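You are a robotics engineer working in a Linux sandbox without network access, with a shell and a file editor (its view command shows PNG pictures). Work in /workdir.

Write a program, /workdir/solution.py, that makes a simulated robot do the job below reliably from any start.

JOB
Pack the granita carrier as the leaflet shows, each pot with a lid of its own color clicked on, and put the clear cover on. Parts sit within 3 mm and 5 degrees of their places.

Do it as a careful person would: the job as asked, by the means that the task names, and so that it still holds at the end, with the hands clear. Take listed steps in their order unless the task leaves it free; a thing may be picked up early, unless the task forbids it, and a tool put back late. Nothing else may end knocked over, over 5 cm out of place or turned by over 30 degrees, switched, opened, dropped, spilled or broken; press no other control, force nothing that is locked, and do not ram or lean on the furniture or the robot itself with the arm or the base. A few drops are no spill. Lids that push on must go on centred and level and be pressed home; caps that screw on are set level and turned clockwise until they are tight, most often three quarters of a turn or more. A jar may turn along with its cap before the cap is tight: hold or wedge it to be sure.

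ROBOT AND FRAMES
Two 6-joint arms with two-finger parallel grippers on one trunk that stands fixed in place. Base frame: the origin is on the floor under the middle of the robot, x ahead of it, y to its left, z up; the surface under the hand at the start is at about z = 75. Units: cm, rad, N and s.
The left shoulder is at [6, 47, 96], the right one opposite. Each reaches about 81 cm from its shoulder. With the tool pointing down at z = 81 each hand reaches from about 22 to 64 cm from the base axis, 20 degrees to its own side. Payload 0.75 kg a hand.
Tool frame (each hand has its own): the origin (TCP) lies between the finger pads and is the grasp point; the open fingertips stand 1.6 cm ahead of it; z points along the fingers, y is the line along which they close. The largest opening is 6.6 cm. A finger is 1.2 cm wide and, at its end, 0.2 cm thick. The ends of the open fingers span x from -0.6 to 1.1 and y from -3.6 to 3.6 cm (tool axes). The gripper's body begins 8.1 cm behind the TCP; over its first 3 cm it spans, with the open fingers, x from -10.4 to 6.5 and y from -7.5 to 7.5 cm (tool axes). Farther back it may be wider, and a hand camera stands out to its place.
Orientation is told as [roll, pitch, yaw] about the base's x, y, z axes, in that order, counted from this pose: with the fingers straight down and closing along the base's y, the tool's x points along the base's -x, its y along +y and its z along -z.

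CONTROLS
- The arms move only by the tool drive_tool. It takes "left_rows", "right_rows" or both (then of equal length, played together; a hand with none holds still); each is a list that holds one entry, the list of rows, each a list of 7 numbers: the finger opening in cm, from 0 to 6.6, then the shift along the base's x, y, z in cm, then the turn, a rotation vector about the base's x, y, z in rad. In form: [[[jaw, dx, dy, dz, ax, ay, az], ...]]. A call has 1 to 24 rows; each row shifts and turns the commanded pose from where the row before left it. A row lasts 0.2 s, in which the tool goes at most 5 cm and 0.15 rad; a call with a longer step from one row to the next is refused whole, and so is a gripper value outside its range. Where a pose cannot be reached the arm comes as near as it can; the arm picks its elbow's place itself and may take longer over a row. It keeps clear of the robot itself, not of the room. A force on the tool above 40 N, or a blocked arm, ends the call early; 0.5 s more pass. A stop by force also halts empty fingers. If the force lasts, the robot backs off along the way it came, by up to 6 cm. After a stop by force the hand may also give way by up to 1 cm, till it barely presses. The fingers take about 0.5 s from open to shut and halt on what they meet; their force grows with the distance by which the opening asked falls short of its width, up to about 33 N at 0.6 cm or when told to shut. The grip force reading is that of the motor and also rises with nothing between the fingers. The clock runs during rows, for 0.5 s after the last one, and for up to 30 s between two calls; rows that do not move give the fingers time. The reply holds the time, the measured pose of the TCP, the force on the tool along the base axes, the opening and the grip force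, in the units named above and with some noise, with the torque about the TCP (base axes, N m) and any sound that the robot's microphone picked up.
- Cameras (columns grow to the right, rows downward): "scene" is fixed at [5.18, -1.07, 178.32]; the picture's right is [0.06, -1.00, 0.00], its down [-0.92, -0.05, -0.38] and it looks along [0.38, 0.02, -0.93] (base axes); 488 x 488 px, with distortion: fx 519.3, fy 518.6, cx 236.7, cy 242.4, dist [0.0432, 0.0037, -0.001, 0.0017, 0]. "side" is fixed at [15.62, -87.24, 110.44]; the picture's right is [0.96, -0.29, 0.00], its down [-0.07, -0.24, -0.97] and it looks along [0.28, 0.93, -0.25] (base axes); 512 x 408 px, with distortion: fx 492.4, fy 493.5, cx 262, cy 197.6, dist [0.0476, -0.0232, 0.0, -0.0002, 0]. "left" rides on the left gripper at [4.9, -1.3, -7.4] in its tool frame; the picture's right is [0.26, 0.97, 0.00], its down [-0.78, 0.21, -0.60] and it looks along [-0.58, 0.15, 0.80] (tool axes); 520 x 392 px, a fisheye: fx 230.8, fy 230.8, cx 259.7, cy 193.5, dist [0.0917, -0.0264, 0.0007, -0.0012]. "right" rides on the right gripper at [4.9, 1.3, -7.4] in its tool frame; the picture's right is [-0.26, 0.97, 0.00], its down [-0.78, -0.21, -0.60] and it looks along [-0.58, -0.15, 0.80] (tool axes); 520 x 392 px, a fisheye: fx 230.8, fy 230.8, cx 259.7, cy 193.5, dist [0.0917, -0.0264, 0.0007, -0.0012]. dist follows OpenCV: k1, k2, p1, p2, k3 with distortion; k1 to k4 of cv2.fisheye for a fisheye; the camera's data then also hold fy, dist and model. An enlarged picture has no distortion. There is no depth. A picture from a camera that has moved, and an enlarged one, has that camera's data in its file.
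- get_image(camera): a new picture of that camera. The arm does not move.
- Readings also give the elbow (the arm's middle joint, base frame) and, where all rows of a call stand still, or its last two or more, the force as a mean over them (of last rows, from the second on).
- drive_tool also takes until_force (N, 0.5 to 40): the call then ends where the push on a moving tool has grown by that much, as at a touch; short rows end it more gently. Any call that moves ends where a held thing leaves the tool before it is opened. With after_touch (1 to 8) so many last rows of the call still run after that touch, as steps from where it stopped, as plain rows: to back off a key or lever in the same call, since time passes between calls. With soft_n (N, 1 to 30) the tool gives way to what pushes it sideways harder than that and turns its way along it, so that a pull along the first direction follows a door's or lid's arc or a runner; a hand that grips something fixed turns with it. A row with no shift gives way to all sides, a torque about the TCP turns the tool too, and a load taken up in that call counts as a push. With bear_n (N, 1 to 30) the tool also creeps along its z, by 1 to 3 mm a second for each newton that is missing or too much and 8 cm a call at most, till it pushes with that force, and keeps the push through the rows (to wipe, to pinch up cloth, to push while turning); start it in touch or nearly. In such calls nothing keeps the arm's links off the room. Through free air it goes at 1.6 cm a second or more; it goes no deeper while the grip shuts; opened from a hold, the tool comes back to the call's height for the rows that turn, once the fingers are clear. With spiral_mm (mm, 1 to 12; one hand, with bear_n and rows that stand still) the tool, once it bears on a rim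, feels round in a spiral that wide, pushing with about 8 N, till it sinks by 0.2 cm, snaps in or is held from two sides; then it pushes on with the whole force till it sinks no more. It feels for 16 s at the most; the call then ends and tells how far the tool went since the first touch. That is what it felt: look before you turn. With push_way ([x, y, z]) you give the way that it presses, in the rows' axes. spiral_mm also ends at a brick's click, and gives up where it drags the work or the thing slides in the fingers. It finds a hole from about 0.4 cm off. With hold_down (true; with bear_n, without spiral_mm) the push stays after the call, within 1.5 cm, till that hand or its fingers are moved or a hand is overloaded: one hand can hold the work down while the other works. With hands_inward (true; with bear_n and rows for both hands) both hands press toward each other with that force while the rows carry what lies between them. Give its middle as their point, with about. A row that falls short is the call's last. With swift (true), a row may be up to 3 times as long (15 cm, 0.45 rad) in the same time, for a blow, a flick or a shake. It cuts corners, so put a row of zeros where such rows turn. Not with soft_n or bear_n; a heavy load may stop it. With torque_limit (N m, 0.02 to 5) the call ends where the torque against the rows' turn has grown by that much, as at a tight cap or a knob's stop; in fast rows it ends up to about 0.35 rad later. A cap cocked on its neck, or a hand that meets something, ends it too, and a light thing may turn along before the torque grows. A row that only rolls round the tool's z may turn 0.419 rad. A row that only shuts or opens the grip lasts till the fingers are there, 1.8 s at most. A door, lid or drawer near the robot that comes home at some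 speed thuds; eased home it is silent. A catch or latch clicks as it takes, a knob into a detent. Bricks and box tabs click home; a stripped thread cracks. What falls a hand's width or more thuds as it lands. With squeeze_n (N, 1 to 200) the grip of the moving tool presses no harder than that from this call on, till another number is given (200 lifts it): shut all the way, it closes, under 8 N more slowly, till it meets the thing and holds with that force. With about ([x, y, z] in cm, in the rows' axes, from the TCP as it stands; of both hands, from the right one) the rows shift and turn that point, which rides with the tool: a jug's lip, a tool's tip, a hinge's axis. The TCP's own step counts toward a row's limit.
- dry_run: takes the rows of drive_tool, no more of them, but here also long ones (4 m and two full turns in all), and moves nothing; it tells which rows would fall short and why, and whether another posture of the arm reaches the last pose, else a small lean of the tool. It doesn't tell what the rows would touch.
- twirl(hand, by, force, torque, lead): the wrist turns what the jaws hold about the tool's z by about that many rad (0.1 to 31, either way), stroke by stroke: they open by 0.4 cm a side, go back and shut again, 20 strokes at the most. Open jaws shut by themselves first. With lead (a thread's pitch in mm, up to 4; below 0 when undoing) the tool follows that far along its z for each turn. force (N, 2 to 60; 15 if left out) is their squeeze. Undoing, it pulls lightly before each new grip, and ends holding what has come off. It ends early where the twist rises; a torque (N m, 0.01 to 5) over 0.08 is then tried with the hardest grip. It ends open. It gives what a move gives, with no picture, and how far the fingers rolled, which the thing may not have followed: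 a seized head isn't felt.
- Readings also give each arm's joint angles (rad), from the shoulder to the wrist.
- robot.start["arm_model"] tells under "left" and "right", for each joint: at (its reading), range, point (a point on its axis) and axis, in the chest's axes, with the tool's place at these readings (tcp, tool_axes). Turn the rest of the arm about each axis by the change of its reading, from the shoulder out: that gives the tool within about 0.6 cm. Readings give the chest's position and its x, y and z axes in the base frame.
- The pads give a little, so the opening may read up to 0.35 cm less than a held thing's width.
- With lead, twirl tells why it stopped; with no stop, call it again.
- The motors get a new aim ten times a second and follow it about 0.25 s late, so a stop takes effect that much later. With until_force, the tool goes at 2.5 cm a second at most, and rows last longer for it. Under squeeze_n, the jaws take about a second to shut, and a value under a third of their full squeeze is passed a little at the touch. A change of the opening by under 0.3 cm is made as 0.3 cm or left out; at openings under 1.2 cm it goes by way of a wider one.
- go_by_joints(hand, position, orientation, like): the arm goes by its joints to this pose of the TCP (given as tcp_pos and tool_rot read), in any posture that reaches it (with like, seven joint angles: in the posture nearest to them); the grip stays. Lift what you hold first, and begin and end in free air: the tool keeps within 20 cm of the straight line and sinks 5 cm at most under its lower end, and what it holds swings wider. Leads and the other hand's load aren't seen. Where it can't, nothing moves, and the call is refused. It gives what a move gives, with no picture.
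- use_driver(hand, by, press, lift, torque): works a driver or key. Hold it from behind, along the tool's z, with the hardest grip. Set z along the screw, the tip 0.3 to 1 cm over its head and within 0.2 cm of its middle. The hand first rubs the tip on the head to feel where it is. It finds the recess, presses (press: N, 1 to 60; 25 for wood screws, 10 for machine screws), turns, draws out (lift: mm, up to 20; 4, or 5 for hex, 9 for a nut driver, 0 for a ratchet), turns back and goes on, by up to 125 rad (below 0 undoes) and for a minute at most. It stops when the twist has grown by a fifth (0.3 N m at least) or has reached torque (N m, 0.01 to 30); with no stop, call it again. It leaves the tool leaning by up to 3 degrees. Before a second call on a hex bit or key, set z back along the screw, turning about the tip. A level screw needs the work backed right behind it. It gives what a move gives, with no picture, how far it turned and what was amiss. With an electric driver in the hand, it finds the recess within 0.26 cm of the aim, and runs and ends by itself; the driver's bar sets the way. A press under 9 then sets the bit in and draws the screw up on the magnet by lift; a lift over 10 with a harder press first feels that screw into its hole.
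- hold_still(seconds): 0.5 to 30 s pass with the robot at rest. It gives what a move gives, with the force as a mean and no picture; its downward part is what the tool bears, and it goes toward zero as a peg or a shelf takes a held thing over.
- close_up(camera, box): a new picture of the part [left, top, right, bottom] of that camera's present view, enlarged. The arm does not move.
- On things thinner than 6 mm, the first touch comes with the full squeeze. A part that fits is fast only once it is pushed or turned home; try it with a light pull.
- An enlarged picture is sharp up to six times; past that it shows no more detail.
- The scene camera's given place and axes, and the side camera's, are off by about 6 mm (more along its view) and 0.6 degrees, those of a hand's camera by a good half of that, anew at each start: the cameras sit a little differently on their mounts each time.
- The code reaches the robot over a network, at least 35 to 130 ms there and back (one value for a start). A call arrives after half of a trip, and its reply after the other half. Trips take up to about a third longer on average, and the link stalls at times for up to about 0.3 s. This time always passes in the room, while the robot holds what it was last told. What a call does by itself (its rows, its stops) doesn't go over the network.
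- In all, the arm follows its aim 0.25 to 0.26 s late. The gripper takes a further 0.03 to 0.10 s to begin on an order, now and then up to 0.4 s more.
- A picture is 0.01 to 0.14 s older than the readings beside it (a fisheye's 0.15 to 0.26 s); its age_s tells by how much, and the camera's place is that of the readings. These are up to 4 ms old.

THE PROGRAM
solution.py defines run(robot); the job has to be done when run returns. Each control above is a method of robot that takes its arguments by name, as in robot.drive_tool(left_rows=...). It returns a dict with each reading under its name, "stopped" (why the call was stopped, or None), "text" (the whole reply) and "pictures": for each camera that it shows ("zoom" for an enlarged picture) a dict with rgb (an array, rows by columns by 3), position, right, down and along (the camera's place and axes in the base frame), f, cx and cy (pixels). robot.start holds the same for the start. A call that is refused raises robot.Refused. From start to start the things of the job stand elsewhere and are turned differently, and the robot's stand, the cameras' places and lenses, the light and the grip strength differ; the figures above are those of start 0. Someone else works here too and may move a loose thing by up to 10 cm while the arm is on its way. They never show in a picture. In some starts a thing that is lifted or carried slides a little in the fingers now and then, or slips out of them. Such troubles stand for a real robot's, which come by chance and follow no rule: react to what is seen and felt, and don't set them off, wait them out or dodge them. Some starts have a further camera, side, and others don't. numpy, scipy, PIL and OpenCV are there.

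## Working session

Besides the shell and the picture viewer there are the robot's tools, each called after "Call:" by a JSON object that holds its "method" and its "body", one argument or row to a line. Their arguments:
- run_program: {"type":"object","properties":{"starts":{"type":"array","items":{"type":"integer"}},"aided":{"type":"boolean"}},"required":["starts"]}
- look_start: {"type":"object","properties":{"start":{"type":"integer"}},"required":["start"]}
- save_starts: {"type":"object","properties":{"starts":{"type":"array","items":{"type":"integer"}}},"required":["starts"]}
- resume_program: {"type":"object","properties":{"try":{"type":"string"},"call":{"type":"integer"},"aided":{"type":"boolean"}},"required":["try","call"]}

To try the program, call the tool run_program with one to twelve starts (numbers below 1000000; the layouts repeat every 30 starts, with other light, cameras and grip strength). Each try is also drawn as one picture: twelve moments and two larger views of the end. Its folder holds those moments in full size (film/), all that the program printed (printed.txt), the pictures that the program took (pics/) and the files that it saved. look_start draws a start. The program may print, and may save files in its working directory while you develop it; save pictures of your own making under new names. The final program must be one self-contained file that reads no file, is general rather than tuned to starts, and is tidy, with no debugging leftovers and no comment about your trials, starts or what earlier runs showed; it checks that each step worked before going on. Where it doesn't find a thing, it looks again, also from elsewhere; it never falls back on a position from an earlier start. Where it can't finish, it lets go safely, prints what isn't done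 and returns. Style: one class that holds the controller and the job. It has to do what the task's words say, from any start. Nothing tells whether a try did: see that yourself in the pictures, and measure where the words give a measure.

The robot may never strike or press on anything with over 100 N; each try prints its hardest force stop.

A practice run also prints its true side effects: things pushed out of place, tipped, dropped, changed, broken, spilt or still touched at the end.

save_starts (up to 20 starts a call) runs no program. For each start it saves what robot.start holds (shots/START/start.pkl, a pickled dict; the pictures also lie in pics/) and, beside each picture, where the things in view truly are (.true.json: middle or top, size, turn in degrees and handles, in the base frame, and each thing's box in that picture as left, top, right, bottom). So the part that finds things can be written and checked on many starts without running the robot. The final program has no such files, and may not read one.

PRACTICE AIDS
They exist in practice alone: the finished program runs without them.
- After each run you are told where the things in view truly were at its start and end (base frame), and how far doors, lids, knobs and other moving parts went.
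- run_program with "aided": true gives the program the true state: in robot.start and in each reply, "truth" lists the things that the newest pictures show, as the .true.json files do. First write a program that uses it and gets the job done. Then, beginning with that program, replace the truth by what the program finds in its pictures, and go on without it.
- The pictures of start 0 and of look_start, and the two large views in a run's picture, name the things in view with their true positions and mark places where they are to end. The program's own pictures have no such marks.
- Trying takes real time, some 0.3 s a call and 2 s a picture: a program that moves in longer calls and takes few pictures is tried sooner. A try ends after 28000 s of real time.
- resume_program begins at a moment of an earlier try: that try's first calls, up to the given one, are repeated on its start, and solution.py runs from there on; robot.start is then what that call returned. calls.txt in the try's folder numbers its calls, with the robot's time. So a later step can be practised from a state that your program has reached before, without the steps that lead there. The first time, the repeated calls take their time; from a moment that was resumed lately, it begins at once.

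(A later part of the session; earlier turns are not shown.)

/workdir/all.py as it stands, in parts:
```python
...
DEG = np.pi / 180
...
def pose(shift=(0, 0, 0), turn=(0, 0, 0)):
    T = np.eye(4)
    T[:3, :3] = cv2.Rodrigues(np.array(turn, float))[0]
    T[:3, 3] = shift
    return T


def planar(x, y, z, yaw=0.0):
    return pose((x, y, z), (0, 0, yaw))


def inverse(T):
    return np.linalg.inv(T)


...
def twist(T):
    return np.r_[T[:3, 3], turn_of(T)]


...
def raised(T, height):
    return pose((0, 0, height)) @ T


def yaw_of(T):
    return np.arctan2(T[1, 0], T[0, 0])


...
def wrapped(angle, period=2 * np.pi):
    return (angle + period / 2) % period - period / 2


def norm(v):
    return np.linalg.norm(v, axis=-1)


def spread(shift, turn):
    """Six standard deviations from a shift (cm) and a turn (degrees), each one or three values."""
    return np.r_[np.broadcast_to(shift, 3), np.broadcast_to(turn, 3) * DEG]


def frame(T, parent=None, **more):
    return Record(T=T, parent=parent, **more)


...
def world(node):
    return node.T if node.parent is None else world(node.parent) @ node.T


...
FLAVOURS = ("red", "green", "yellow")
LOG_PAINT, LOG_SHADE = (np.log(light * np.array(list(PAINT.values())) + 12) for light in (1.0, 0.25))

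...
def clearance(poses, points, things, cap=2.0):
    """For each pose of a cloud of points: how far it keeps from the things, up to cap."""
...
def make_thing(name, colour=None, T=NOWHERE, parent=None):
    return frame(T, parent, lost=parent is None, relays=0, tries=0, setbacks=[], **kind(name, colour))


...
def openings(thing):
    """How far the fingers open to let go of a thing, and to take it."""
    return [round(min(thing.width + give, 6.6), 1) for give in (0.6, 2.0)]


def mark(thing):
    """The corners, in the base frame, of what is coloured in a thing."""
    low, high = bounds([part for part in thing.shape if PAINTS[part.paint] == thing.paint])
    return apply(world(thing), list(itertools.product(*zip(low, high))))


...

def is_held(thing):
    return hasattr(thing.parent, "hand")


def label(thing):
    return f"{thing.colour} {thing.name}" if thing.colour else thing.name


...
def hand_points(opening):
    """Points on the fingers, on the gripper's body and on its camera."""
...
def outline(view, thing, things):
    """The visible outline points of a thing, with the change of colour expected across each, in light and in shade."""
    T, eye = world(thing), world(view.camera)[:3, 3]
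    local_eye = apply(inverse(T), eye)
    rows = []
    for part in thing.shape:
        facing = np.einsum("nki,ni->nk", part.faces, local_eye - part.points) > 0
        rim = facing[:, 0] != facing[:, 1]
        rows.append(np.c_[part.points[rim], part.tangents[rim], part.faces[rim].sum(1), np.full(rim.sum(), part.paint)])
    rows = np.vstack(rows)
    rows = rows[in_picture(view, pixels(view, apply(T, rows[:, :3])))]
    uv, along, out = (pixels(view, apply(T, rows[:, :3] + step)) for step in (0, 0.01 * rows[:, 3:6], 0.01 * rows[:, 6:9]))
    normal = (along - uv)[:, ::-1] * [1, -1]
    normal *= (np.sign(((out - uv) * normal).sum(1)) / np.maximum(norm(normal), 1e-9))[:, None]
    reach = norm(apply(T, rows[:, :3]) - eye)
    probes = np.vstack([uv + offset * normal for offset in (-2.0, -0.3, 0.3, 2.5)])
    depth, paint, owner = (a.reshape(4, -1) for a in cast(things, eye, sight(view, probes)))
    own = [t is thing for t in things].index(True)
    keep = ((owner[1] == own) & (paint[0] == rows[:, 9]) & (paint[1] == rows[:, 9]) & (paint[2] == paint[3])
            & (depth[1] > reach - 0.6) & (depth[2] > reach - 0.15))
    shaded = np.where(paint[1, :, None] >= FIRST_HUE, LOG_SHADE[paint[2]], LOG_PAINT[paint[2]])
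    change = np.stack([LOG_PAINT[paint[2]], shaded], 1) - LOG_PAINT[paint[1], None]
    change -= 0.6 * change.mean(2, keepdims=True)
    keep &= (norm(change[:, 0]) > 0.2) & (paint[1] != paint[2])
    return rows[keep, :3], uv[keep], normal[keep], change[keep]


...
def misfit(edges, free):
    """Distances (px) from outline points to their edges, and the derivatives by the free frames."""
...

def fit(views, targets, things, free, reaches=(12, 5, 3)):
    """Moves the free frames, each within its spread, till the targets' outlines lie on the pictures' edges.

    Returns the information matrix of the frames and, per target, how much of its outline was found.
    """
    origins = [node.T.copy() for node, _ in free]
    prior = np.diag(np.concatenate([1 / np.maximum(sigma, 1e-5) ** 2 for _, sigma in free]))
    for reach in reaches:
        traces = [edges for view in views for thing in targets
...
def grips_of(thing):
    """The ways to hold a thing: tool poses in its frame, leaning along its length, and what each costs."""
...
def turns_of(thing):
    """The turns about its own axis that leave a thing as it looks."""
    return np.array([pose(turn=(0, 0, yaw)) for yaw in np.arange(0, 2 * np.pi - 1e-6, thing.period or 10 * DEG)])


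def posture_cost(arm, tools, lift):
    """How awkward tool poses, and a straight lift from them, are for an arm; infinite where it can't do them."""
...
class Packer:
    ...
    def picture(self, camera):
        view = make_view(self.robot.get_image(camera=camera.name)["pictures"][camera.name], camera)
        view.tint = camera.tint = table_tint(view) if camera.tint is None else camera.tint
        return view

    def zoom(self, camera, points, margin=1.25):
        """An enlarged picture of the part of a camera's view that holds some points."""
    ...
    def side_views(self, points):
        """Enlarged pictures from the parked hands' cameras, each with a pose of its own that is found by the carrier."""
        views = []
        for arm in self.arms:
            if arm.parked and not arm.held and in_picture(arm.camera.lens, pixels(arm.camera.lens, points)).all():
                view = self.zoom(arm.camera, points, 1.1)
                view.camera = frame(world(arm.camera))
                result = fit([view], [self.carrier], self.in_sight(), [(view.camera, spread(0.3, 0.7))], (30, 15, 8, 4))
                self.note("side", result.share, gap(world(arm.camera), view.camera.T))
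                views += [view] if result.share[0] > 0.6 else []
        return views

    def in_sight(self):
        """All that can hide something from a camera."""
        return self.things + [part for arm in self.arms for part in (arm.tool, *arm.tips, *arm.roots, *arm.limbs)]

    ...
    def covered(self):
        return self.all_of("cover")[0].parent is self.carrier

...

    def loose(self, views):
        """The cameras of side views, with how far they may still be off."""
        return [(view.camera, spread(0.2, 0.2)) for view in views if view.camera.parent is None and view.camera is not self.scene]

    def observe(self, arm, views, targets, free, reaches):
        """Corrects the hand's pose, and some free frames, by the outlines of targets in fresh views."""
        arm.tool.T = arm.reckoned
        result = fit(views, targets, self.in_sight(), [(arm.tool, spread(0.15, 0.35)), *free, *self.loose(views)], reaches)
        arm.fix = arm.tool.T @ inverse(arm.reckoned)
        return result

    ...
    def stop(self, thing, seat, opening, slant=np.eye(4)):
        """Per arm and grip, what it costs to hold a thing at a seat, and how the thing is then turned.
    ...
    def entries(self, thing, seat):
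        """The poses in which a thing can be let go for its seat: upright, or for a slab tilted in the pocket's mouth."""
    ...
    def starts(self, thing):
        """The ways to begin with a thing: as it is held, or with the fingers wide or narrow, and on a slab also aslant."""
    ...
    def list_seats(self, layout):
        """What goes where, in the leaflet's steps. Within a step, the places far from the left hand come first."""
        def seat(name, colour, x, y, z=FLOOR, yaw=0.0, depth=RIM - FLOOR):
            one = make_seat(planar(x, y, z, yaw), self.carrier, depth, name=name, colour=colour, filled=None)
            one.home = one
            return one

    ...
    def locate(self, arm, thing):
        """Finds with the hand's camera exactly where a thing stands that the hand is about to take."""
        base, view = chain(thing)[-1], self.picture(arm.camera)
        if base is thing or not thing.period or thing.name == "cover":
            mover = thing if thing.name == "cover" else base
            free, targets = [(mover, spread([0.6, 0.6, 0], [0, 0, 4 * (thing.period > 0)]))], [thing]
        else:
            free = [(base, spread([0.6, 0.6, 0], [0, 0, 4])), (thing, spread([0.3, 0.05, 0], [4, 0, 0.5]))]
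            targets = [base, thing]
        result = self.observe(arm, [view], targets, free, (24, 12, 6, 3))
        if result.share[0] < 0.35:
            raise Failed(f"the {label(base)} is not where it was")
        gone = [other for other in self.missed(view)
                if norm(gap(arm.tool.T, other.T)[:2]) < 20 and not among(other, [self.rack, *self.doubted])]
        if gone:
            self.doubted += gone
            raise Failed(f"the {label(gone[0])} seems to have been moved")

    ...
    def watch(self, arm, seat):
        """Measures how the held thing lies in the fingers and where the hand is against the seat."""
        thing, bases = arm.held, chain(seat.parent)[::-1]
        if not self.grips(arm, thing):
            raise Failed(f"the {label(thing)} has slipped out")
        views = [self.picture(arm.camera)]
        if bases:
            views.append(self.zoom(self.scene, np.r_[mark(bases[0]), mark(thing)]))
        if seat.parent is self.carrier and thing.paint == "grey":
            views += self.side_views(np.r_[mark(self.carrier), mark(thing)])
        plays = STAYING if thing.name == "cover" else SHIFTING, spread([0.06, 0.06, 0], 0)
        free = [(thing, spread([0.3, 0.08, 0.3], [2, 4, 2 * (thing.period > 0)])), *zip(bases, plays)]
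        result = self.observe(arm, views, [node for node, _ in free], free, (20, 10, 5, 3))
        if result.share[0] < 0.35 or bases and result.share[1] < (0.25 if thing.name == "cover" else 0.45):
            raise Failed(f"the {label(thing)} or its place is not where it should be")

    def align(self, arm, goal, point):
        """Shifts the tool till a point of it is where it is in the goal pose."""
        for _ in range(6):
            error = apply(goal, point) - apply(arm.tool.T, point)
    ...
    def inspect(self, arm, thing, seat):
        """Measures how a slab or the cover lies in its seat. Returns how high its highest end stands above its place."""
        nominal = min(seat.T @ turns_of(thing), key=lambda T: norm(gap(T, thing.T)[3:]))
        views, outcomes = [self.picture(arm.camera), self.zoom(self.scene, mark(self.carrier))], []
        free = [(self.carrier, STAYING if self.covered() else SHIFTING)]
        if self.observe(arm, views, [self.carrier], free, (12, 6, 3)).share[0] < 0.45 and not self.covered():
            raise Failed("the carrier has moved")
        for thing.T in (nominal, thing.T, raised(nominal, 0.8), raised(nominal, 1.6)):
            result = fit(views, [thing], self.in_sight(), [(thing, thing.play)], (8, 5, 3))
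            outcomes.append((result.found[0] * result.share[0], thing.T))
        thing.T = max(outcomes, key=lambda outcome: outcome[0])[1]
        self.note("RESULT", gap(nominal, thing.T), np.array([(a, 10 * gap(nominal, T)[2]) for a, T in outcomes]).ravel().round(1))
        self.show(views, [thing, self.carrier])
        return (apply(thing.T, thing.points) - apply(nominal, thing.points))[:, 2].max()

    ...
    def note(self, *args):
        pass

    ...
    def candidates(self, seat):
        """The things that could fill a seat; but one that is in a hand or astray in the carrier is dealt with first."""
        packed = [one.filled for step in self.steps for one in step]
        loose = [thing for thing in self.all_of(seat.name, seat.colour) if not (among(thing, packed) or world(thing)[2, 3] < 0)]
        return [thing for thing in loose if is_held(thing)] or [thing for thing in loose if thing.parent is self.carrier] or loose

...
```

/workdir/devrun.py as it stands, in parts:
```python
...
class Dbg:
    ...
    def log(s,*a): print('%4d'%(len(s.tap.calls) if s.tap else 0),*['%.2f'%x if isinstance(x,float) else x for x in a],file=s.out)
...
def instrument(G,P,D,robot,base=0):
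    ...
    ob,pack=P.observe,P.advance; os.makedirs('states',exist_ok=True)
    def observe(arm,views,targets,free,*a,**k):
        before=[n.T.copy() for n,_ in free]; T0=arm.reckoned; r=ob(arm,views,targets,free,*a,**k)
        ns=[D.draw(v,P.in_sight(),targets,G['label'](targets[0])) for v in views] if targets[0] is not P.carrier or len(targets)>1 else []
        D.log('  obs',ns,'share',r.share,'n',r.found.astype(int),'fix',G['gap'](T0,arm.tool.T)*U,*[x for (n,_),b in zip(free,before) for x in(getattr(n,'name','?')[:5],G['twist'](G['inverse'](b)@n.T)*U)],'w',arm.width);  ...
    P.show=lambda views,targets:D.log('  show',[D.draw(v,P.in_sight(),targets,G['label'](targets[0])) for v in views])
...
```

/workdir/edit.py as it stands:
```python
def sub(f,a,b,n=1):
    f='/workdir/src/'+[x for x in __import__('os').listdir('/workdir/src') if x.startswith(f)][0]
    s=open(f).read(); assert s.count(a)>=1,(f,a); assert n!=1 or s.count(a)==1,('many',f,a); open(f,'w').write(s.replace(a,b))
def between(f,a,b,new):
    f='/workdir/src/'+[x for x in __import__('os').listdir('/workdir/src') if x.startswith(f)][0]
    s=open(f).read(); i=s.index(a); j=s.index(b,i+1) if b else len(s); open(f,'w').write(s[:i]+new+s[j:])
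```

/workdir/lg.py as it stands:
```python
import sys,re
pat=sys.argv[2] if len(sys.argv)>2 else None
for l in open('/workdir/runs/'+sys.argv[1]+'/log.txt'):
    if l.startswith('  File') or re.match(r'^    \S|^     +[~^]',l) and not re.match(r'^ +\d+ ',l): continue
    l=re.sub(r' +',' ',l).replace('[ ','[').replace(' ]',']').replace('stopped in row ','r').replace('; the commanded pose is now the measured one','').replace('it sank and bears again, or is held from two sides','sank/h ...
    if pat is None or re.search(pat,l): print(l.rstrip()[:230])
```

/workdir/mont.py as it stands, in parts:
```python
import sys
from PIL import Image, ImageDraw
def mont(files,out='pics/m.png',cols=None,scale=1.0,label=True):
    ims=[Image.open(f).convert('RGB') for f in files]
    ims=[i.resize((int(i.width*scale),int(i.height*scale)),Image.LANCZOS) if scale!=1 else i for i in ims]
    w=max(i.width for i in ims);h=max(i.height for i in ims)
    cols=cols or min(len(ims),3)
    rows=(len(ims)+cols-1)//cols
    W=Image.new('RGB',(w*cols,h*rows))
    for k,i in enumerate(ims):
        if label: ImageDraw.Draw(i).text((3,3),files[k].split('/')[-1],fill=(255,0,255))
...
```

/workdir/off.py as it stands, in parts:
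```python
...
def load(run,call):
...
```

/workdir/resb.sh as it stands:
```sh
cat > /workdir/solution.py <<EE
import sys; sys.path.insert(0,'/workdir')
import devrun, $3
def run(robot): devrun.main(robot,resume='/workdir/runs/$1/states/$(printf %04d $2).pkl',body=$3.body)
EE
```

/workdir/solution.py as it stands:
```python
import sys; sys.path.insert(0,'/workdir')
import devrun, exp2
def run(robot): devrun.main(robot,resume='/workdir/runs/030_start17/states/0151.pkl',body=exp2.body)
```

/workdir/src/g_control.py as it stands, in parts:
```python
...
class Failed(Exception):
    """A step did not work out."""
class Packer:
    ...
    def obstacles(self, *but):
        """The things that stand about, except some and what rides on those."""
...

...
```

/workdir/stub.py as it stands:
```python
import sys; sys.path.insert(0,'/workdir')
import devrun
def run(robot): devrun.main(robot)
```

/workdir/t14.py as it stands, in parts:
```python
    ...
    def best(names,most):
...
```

```bash
cd /workdir && python3 - <<'E'
from edit import *
sub('b_','''LOG_PAINT, LOG_SHADE = (np.log(light * np.array(list(PAINT.values())) + 12) for light in (1.0, 0.25))''',
'''LOG_PAINT, LOG_SHADE, LOG_GLINT = (np.log(light * np.array(list(PAINT.values())) + 12) for light in (1.0, 0.25, 1.8))''')
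sub('d_','''    shaded = np.where(paint[1, :, None] >= FIRST_HUE, LOG_SHADE[paint[2]], LOG_PAINT[paint[2]])
    change = np.stack([LOG_PAINT[paint[2]], shaded], 1) - LOG_PAINT[paint[1], None]
    change -= 0.6 * change.mean(2, keepdims=True)
    keep &= (norm(change[:, 0]) > 0.2) & (paint[1] != paint[2])
''','''    inner, outer, glossy = paint[1], paint[2], paint[1] == PAINTS.index("grey")
    unusual = (np.where(inner[:, None] >= FIRST_HUE, LOG_SHADE[outer], LOG_PAINT[outer])
               - np.where(glossy[:, None], LOG_GLINT[inner], LOG_PAINT[inner]))
    change = np.stack([LOG_PAINT[outer] - LOG_PAINT[inner], unusual], 1)
    change -= 0.6 * change.mean(2, keepdims=True)
    keep &= (glossy | (norm(change[:, 0]) > 0.2)) & (inner != outer)
''')
sub('d_','with the change of colour expected across each, in light and in shade."""','''with two changes of colour that may be seen across each.

    One is that of even light; in the other a coloured thing shades its ground, or a grey one glints.
    """''')
sub('d_','''def fit(views''','''def find_slide(views, thing, things):
    """Tries every slide and turn of a held thing between the pads, and takes the one that the pictures bear out best."""
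    shifts, turns = np.linspace(-0.9, 0.9, 25), np.linspace(-10, 10, 27) * DEG
    moves = np.stack(np.meshgrid(shifts, 0, shifts, 0, turns, 0), -1).reshape(-1, 6)
    support = -np.minimum(0.5 * norm(moves / spread(0.12, 1.0)) ** 2, 7.0)
    for edges in filter(None, (trace(view, thing, things, 20, 120) for view in views)):
        error, J = misfit(edges, [(thing, None)])
        support += (edges.score / (1 + ((error - (moves @ J.T)[..., None]) / 1.5) ** 4)).max(2).sum(1)
    move = moves[support.argmax()]
    thing.T = thing.T @ pose(move[:3], move[3:])


def fit(views''')
sub('h_','''        arm.tool.T = arm.reckoned
        result = fit(views, targets, self.in_sight(), [(arm.tool, spread(0.15, 0.35)), *free, *self.loose(views)], reaches)
''','''        cameras = [(view.camera, spread(0.2, 0.2)) for view in views if view.camera.name == "aside"]
        result = fit(views, targets, self.in_sight(), [(arm.tool, spread(0.15, 0.35)), *free, *cameras], reaches)
''')
between('h_','    def loose(','    def observe','')
sub('h_','frame(world(arm.camera))','frame(world(arm.camera), name="aside")')
sub('j_','''        result = self.observe(arm, [view], targets, free, (24, 12, 6, 3))
''','''        arm.tool.T = arm.reckoned
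        result = self.observe(arm, [view], targets, free, (24, 12, 6, 3))
''')
between('j_','''        views = [self.picture(arm.camera)]
        if bases:''','''        if result.share[0] < 0.35 or bases''','''        views = [self.picture(arm.camera)]
        free = list(zip(bases, (STAYING if thing.name == "cover" else SHIFTING, spread([0.06, 0.06, 0], 0))))
        if bases:
            points = np.r_[mark(bases[0]), mark(thing)]
            views.append(self.zoom(self.scene, points))
            if seat.parent is self.carrier and is_slab(thing):
                views += self.side_views(points)
            self.observe(arm, views, bases, free, (20, 10, 5))
        before = thing.T
        find_slide(views, thing, self.in_sight())
        self.note("slide", twist(inverse(before) @ thing.T))
        play = spread([0.12, 0.08, 0.12], [2, 1.2, 2 * (thing.period > 0)])
        result = self.observe(arm, views, [thing, *bases], [(thing, play), *free], (6, 4, 3))
''')
sub('c_','''def is_held(thing):''','''def is_slab(thing):
    return thing.name.endswith(("divider", "pack", "packet"))


def is_held(thing):''')
between('j_','''        views, outcomes = [self.picture(arm.camera), self.zoom''','''        thing.T = max(outcomes''','''        views, outcomes = [self.picture(arm.camera), self.zoom(self.scene, mark(self.carrier))], []
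        if self.covered():
            self.observe(arm, views, [self.carrier], [], (6, 3))
        elif self.observe(arm, views, [self.carrier], [(self.carrier, SHIFTING)], (12, 6, 3)).share[0] < 0.45:
            raise Failed("the carrier has moved")
        else:
            views += self.side_views(mark(self.carrier))
        for thing.T in (thing.T, *(raised(nominal, height) for height in (0, 0.7, 1.4, 2.1))):
            result = fit(views, [thing], self.in_sight(), [(thing, thing.play)], (8, 5, 3))
            outcomes.append((result.found[0] * result.share[0] ** 2, thing.T))
''')
E
python3 - <<'E'
import re
s=open('/workdir/devrun.py').read()
s=s.replace("if targets[0] is not P.carrier or len(targets)>1 else []","if not (targets[0] is P.carrier or targets[0] is P.rack and arm.held) else []")
s=s.replace("        D.log('  obs',ns","        if ns or not arm.held or r.share[0]<.6: D.log('  obs',ns")
open('/workdir/devrun.py','w').write(s)
E
python3 -c "import off"; bash resb.sh 030_start17 151 exp2
```

```text
(no output)
```

Call:
{"method": "resume_program", "body": {
  "try": "030_start17",
  "call": 151
}}

```text
start 17: the program ran to its end; ended at 324 s after 49 calls; force stops 0; side effects: none; picture: runs/034_start17/film.png
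truly, at the start (base frame, cm): carrier base middle [51.9, -0.6, 77.1], turned -94.0 degrees; long divider middle [36.3, -8.7, 77.8], turned -90.0 degrees; short divider middle [31.6, -2.1, 77.8], turned -90.0 degrees; freezer pack middle [27.3, -21.6, 78.1], turned -91.0 degrees; short divider middle [31.5, -15.3, 77.8], turned -90.0 degrees; freezer pack middle [68.0, -22.5, 78.1], turned 19.0 degrees; spoon packet middle [32.8, -38.3, 77.8], turned 126.0 degrees; granita pot middle [48.4, 24.9, 77.7], turned -38.0 degrees; granita pot middle [59.6, 17.7, 77.7], turned -93.0 degrees; granita pot middle [59.9, 37.6, 77.7], turned -144.0 degrees; granita pot middle [45.5, 17.0, 77.7], turned -90.0 degrees; granita pot middle [49.1, 37.3, 77.7], turned -30.0 degrees; granita pot middle [75.5, 32.2, 77.7], turned 7.0 degrees; carrier cover middle [53.4, -36.5, 79.3], turned -4.0 degrees; pot lid middle [62.8, 25.7, 75.8], turned 0.0 degrees; pot lid middle [33.3, 15.5, 75.8], turned -147.0 degrees
truly, at the end (base frame, cm): carrier base middle [51.9, -0.6, 77.1], turned -94.0 degrees; long divider middle [50.8, -0.5, 77.6], turned -94.0 degrees; short divider middle [50.5, -3.5, 77.6], turned 176.0 degrees; freezer pack middle [27.3, -21.6, 78.1], turned -91.0 degrees; short divider middle [51.0, 2.5, 77.6], turned -4.0 degrees; freezer pack middle [68.0, -22.5, 78.1], turned 19.0 degrees; spoon packet middle [32.8, -38.3, 77.8], turned 126.0 degrees; granita pot middle [48.4, 24.9, 77.7], turned -38.0 degrees; granita pot middle [59.6, 17.7, 77.7], turned -93.0 degrees; granita pot middle [59.9, 37.6, 77.7], turned -144.0 degrees; granita pot middle [45.5, 17.0, 77.7], turned -90.0 degrees; granita pot middle [49.1, 37.3, 77.7], turned -30.0 degrees; granita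 pot middle [75.5, 32.2, 77.7], turned 7.0 degrees; carrier cover middle [53.4, -36.5, 79.3], turned -4.0 degrees; pot lid middle [62.8, 25.7, 75.8], turned 0.0 degrees; pot lid middle [33.3, 15.5, 75.8], turned -147.0 degrees
```

```bash
cd /workdir && python3 lg.py 034_start17 | sed -E 's/ w [0-9.]+//' | cut -c1-190 | head -42; python3 mont.py 3 1.0 runs/034_start17/dbg/0{05,06,08,09,10,11}.jpg
```

```text
 5 PACK step 1 call 156 t 12
 5 leg short divider left 30.00 5.19 [51.51 3.01 76.]
 8 obs [1] share [0.98 0.92] n [95 70] fix [0.03 0.02 1.36 -0.07 -0.04 -0.] rack [0.3 -0.51 -0. 0. 0. 0.13] short [-0.44 0.18 0. 0.87 -0. 0.24]
 10 obs [2] share [0.96 0.96] n [73 69] fix [0.03 0.02 1.84 -0.1 -0.13 0.] rack [0.27 -0.45 -0. -0. 0. -0.08] short [-0.01 -0.01 0. -0.07 -0. -0.11]
 15 gripped [-0.07 0.01 -0.01] 0.29
 20 side [0.93] [0.51 1.04 -0.45 -0.1 0.27 -0.02]
 20 slide [-0. 0. 0. 0. 1.54 0.]
 20 obs [3, 4, 5] share [0.86 0.93] n [82 1029] fix [1.49 0.68 -0.18 -0.17 0.01 0.03] short [-0.54 0.01 0.04 0.23 1. 0.33] carri [-0.01 0. 0. 0. 0. 0.01]
 24 side [0.92] [0.49 0.65 -1.05 -0.03 0.23 0.01]
 24 slide [0. 0. 0. -0. -0. -0.]
 24 obs [6, 7, 8] share [0.77 0.94] n [79 1032] fix [1.4 0.6 -0.03 -0.11 0.16 0.07] short [-0.38 0.19 -0.31 0.29 0.49 0.18] carri [-0.02 0. 0. -0. 0. 0.01]
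 26 aligned [0.18 0.41 35.11 0.53 -0. 0.38]
 41 down [1.16 -0.15 -0.01 0.32 -0.86 0.49] [2.2 -5.4 10.1]
 45 obs [] share [0.96] n [607] fix [1.27 0.64 -0.05 -0.2 0.23 -0.05] carri [0.03 0.01 0. 0. 0. -0.01]
 46 side [0.91] [0.55 0.76 -0.98 -0.06 0.15 0.06]
 46 RESULT [0.22 0.07 -0.71 -0.19 0.19 -0.07] [47.5 -0.7 54. -0.7 35.5 0.8 13.7 16.8 7.8 16.7]
 46 show [9, 10, 11]
 46 PACK step 1 call 197 t 50
 49 show [12]
 49 REVIEW [0.98 0.97 1.] [30.22 -10.96 9.44 -170.22 -62.65 53.21]
 49 END t 53
```

View /workdir/pics/m.png

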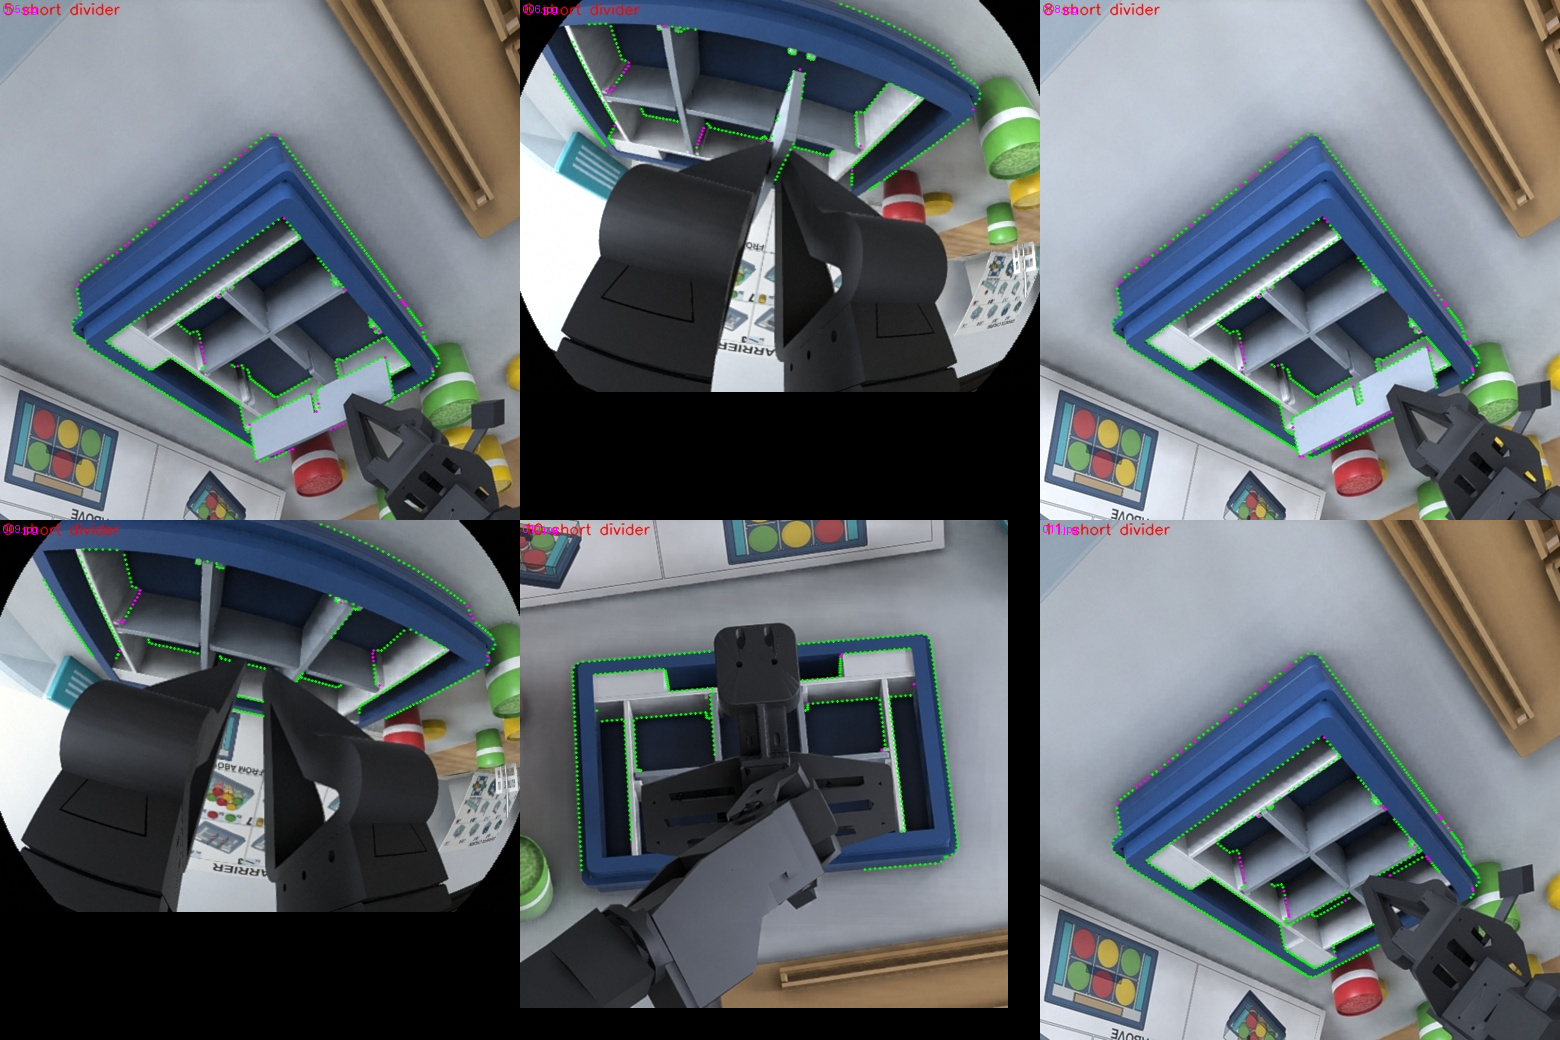

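```bash
cd /workdir && python3 - <<'E'
import cv2,glob,numpy as np
a=cv2.imread('runs/034_start17/dbg/008.jpg')[320:480,230:430]
f=sorted(glob.glob('runs/034_start17/pics/*zoom.png'))[4]; b=cv2.imread(f)[320:480,230:430]
cv2.imwrite('pics/m.png',cv2.resize(np.hstack([a,b]),None,fx=4,fy=4,interpolation=cv2.INTER_CUBIC)); print(f)
E
```

```text
runs/034_start17/pics/208_zoom.png
```

View /workdir/pics/m.png

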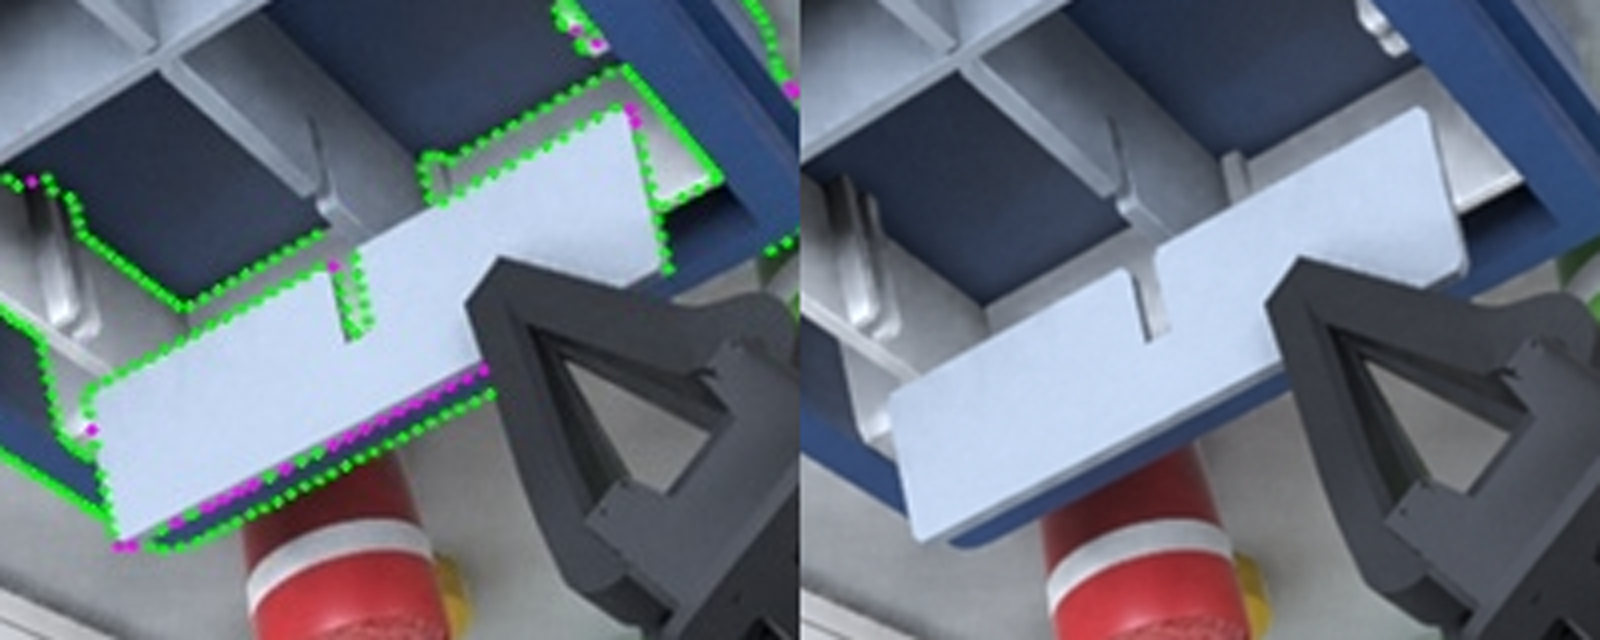

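```bash
cd /workdir && python3 lg.py 030_start21 "leg .* pot" | cut -c1-100; cat > t33.py <<'E'
from off import *
P=load('030_start21',642)
seat=[s for s in P.steps[P.done] if s.filled is None][0]
print(world(seat)[:3,3],[(label(s),world(s)[:2,3].round(0),bool(s.filled)) for s in P.steps[P.done]])
twin=make_thing('pot',seat.colour)
for op in (5.2,4.9):
    st=P.stop(twin,seat,op); print(op,st.cost)
a=P.arms[0]; T=world(seat); tools=(T@turns_of(twin))[None]@grips_of(twin)[0][:,None]
pc=posture_cost(a,tools,seat.depth+1); print(pc.min(1))
for g in range(3,9):
    ok=np.isfinite(pc[g]); print(g,ok.sum(),clearance(tools[g][ok],hand_points(5.2),P.obstacles(twin),1.2).max(initial=-9))
for t in P.candidates(seat): print(world(t)[:2,3],[s.cost[0] for s in P.starts(t)])
E
python3 t33.py
```

```text
 490 leg green pot left 15.00 28.06 [43.2 3.6 75.]
 510 leg green pot right 45.00 23.56 [61.15 -6.07 76.]
 548 leg red pot left 45.00 10.08 [61.03 -0.08 76.]
 558 leg red pot left 45.00 11.95 [61.03 -0.06 76.]
 591 leg red pot left 15.00 12.44 [40. 3.6 75.]
 612 leg red pot right 37.50 7.73 [55.15 -6.19 76.]
[60.9   5.93 76.  ] [('green pot', array([61., -6.]), True), ('red pot', array([61., -0.]), True), ('red pot', array([55., -6.]), True), ('yellow pot', array([61.,  6.]), False), ('yellow pot', array([55., -0.]), False), ('green pot', array([55.,  6.]), False)]
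5.2 [[inf inf inf inf inf inf inf inf inf]
 [inf inf inf inf inf inf inf inf inf]]
4.9 [[inf inf inf inf inf inf inf inf inf]
 [inf inf inf inf inf inf inf inf inf]]
[ inf  inf  inf  inf 1.61 0.43 0.43 0.38 0.36]Traceback (most recent call last):
  File "/workdir/t33.py", line 11, in <module>
    ok=np.isfinite(pc[g]); print(g,ok.sum(),clearance(tools[g][ok],hand_points(5.2),P.obstacles(twin),1.2).max(initial=-9))
                                            ~~~~~~~~~^^^^^^^^^^^^^^^^^^^^^^^^^^^^^^^^^^^^^^^^^^^^^^^^^^^^^
  File "all.py", line 207, in clearance
    return room.reshape(len(poses), -1).min(1)
           ~~~~~~~~~~~~^^^^^^^^^^^^^^^^
ValueError: cannot reshape array of size 0 into shape (0,newaxis)
```

```bash
cd /workdir && python3 - <<'E'
exec(open('t33.py').read().split('for g in range')[0])
obs=P.obstacles(twin)
for g in range(4,9):
    for k in np.flatnonzero(pc[g]<3)[::2]:
        r=[clearance(tools[g,k],hand_points(5.2),[o],1.2)[0] for o in obs]
        i=np.argsort(r)[:2]; print(g,wrapped(k*10*DEG+yaw_of(T))//DEG,'%.1f'%pc[g,k],[(label(obs[j]),round(r[j],2)) for j in i])
print(P.leaflet.T[:2,3])
E
```

```text
[60.9   5.93 76.  ] [('green pot', array([61., -6.]), True), ('red pot', array([61., -0.]), True), ('red pot', array([55., -6.]), True), ('yellow pot', array([61.,  6.]), False), ('yellow pot', array([55., -0.]), False), ('green pot', array([55.,  6.]), False)]
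5.2 [[inf inf inf inf inf inf inf inf inf]
 [inf inf inf inf inf inf inf inf inf]]
4.9 [[inf inf inf inf inf inf inf inf inf]
 [inf inf inf inf inf inf inf inf inf]]
[ inf  inf  inf  inf 1.61 0.43 0.43 0.38 0.36]
4 -49.0 1.9 [('freezer pack', np.float64(-0.42)), ('long divider', np.float64(0.75))]
4 -29.0 1.7 [('freezer pack', np.float64(-0.71)), ('short divider', np.float64(0.83))]
5 -69.0 1.5 [('freezer pack', np.float64(-0.11)), ('long divider', np.float64(0.52))]
5 -49.0 0.4 [('freezer pack', np.float64(-0.65)), ('long divider', np.float64(0.79))]
5 -29.0 0.5 [('freezer pack', np.float64(-0.77)), ('short divider', np.float64(0.81))]
5 -9.0 1.0 [('freezer pack', np.float64(-0.66)), ('red pot', np.float64(0.46))]
6 -79.0 1.6 [('freezer pack', np.float64(0.09)), ('spoon packet', np.float64(0.44))]
6 -59.0 0.5 [('freezer pack', np.float64(-0.66)), ('long divider', np.float64(0.64))]
6 -39.0 1.0 [('freezer pack', np.float64(-0.72)), ('long divider', np.float64(0.94))]
6 -19.0 0.6 [('freezer pack', np.float64(-0.79)), ('short divider', np.float64(0.63))]
6 1.0 0.9 [('freezer pack', np.float64(-0.71)), ('red pot', np.float64(0.34))]
7 -79.0 0.8 [('freezer pack', np.float64(-0.44)), ('long divider', np.float64(0.49))]
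7 -59.0 0.7 [('freezer pack', np.float64(-0.71)), ('long divider', np.float64(0.66))]
7 -9.0 0.4 [('freezer pack', np.float64(-0.89)), ('red pot', np.float64(0.55))]
7 11.0 1.9 [('freezer pack', np.float64(-0.44)), ('red pot', np.float64(-0.05))]
8 -79.0 0.6 [('freezer pack', np.float64(-0.59)), ('long divider', np.float64(0.5))]
8 -59.0 0.8 [('freezer pack', np.float64(-0.75)), ('green pot', np.float64(0.01))]
8 -19.0 1.0 [('freezer pack', np.float64(-0.86)), ('carrier', np.float64(0.04))]
8 1.0 0.5 [('freezer pack', np.float64(-0.81)), ('red pot', np.float64(0.31))]
[67.19  6.89]
```

```bash
cd /workdir && cat > t34.py <<'E'
from off import *
P=load('030_start21',490)
for a in P.arms: a.offsets=np.zeros(6)
def feas(x,y,yaw):
    P.carrier.T=planar(x,y,75,yaw*DEG); P.leaflet.T=planar(max(67,x+9),y,75,-np.pi/2); P.things=[P.carrier,P.leaflet]; bad=''
    for step in P.list_seats(['red']*6):
        for seat in step:
            twin=make_thing(seat.name,seat.colour); n=openings(twin)[0]
            c=min((P.stop(twin,e,n).cost+grips_of(twin)[1]).min() for e in P.entries(twin,seat))
            if not np.isfinite(c): bad+=dict(pot='p',lid='l',cover='c').get(seat.name,seat.name[:2])
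            twin.T,twin.parent=seat.T,P.carrier; P.things.append(twin)
    return bad or '.'
for yaw in (-90,90):
    for x in (57,60,63): print(yaw,x,' '.join('%-10s'%feas(x,y,yaw) for y in (-16,-8,-4,0,4,8)))
E
time python3 t34.py
```

```text
-90 57 .          .          .          .          .          .         
-90 60 .          .          pl         spppc      .          .         
-90 63 .          spplc      loshspppplc losppppllc loshspppc  spc       
90 57 .          .          pp         p          p          .         
90 60 .          p          loppppl    lopppppllc loppp      p         
90 63 .          lopppplc   loshppppplllc lopppppplllc loshppppllc lopppc    
real	0m54.662s
user	0m54.002s
sys	0m0.308s
```

```bash
cd /workdir && cp stub.py solution.py && grep -il "side effects" runs/028_start2/* 2>/dev/null; ls runs/028_start2
```

```text
calls.pkl
calls.txt
dbg
film
film.png
log.txt
pics
printed.txt
program.py
solution.py
states
```

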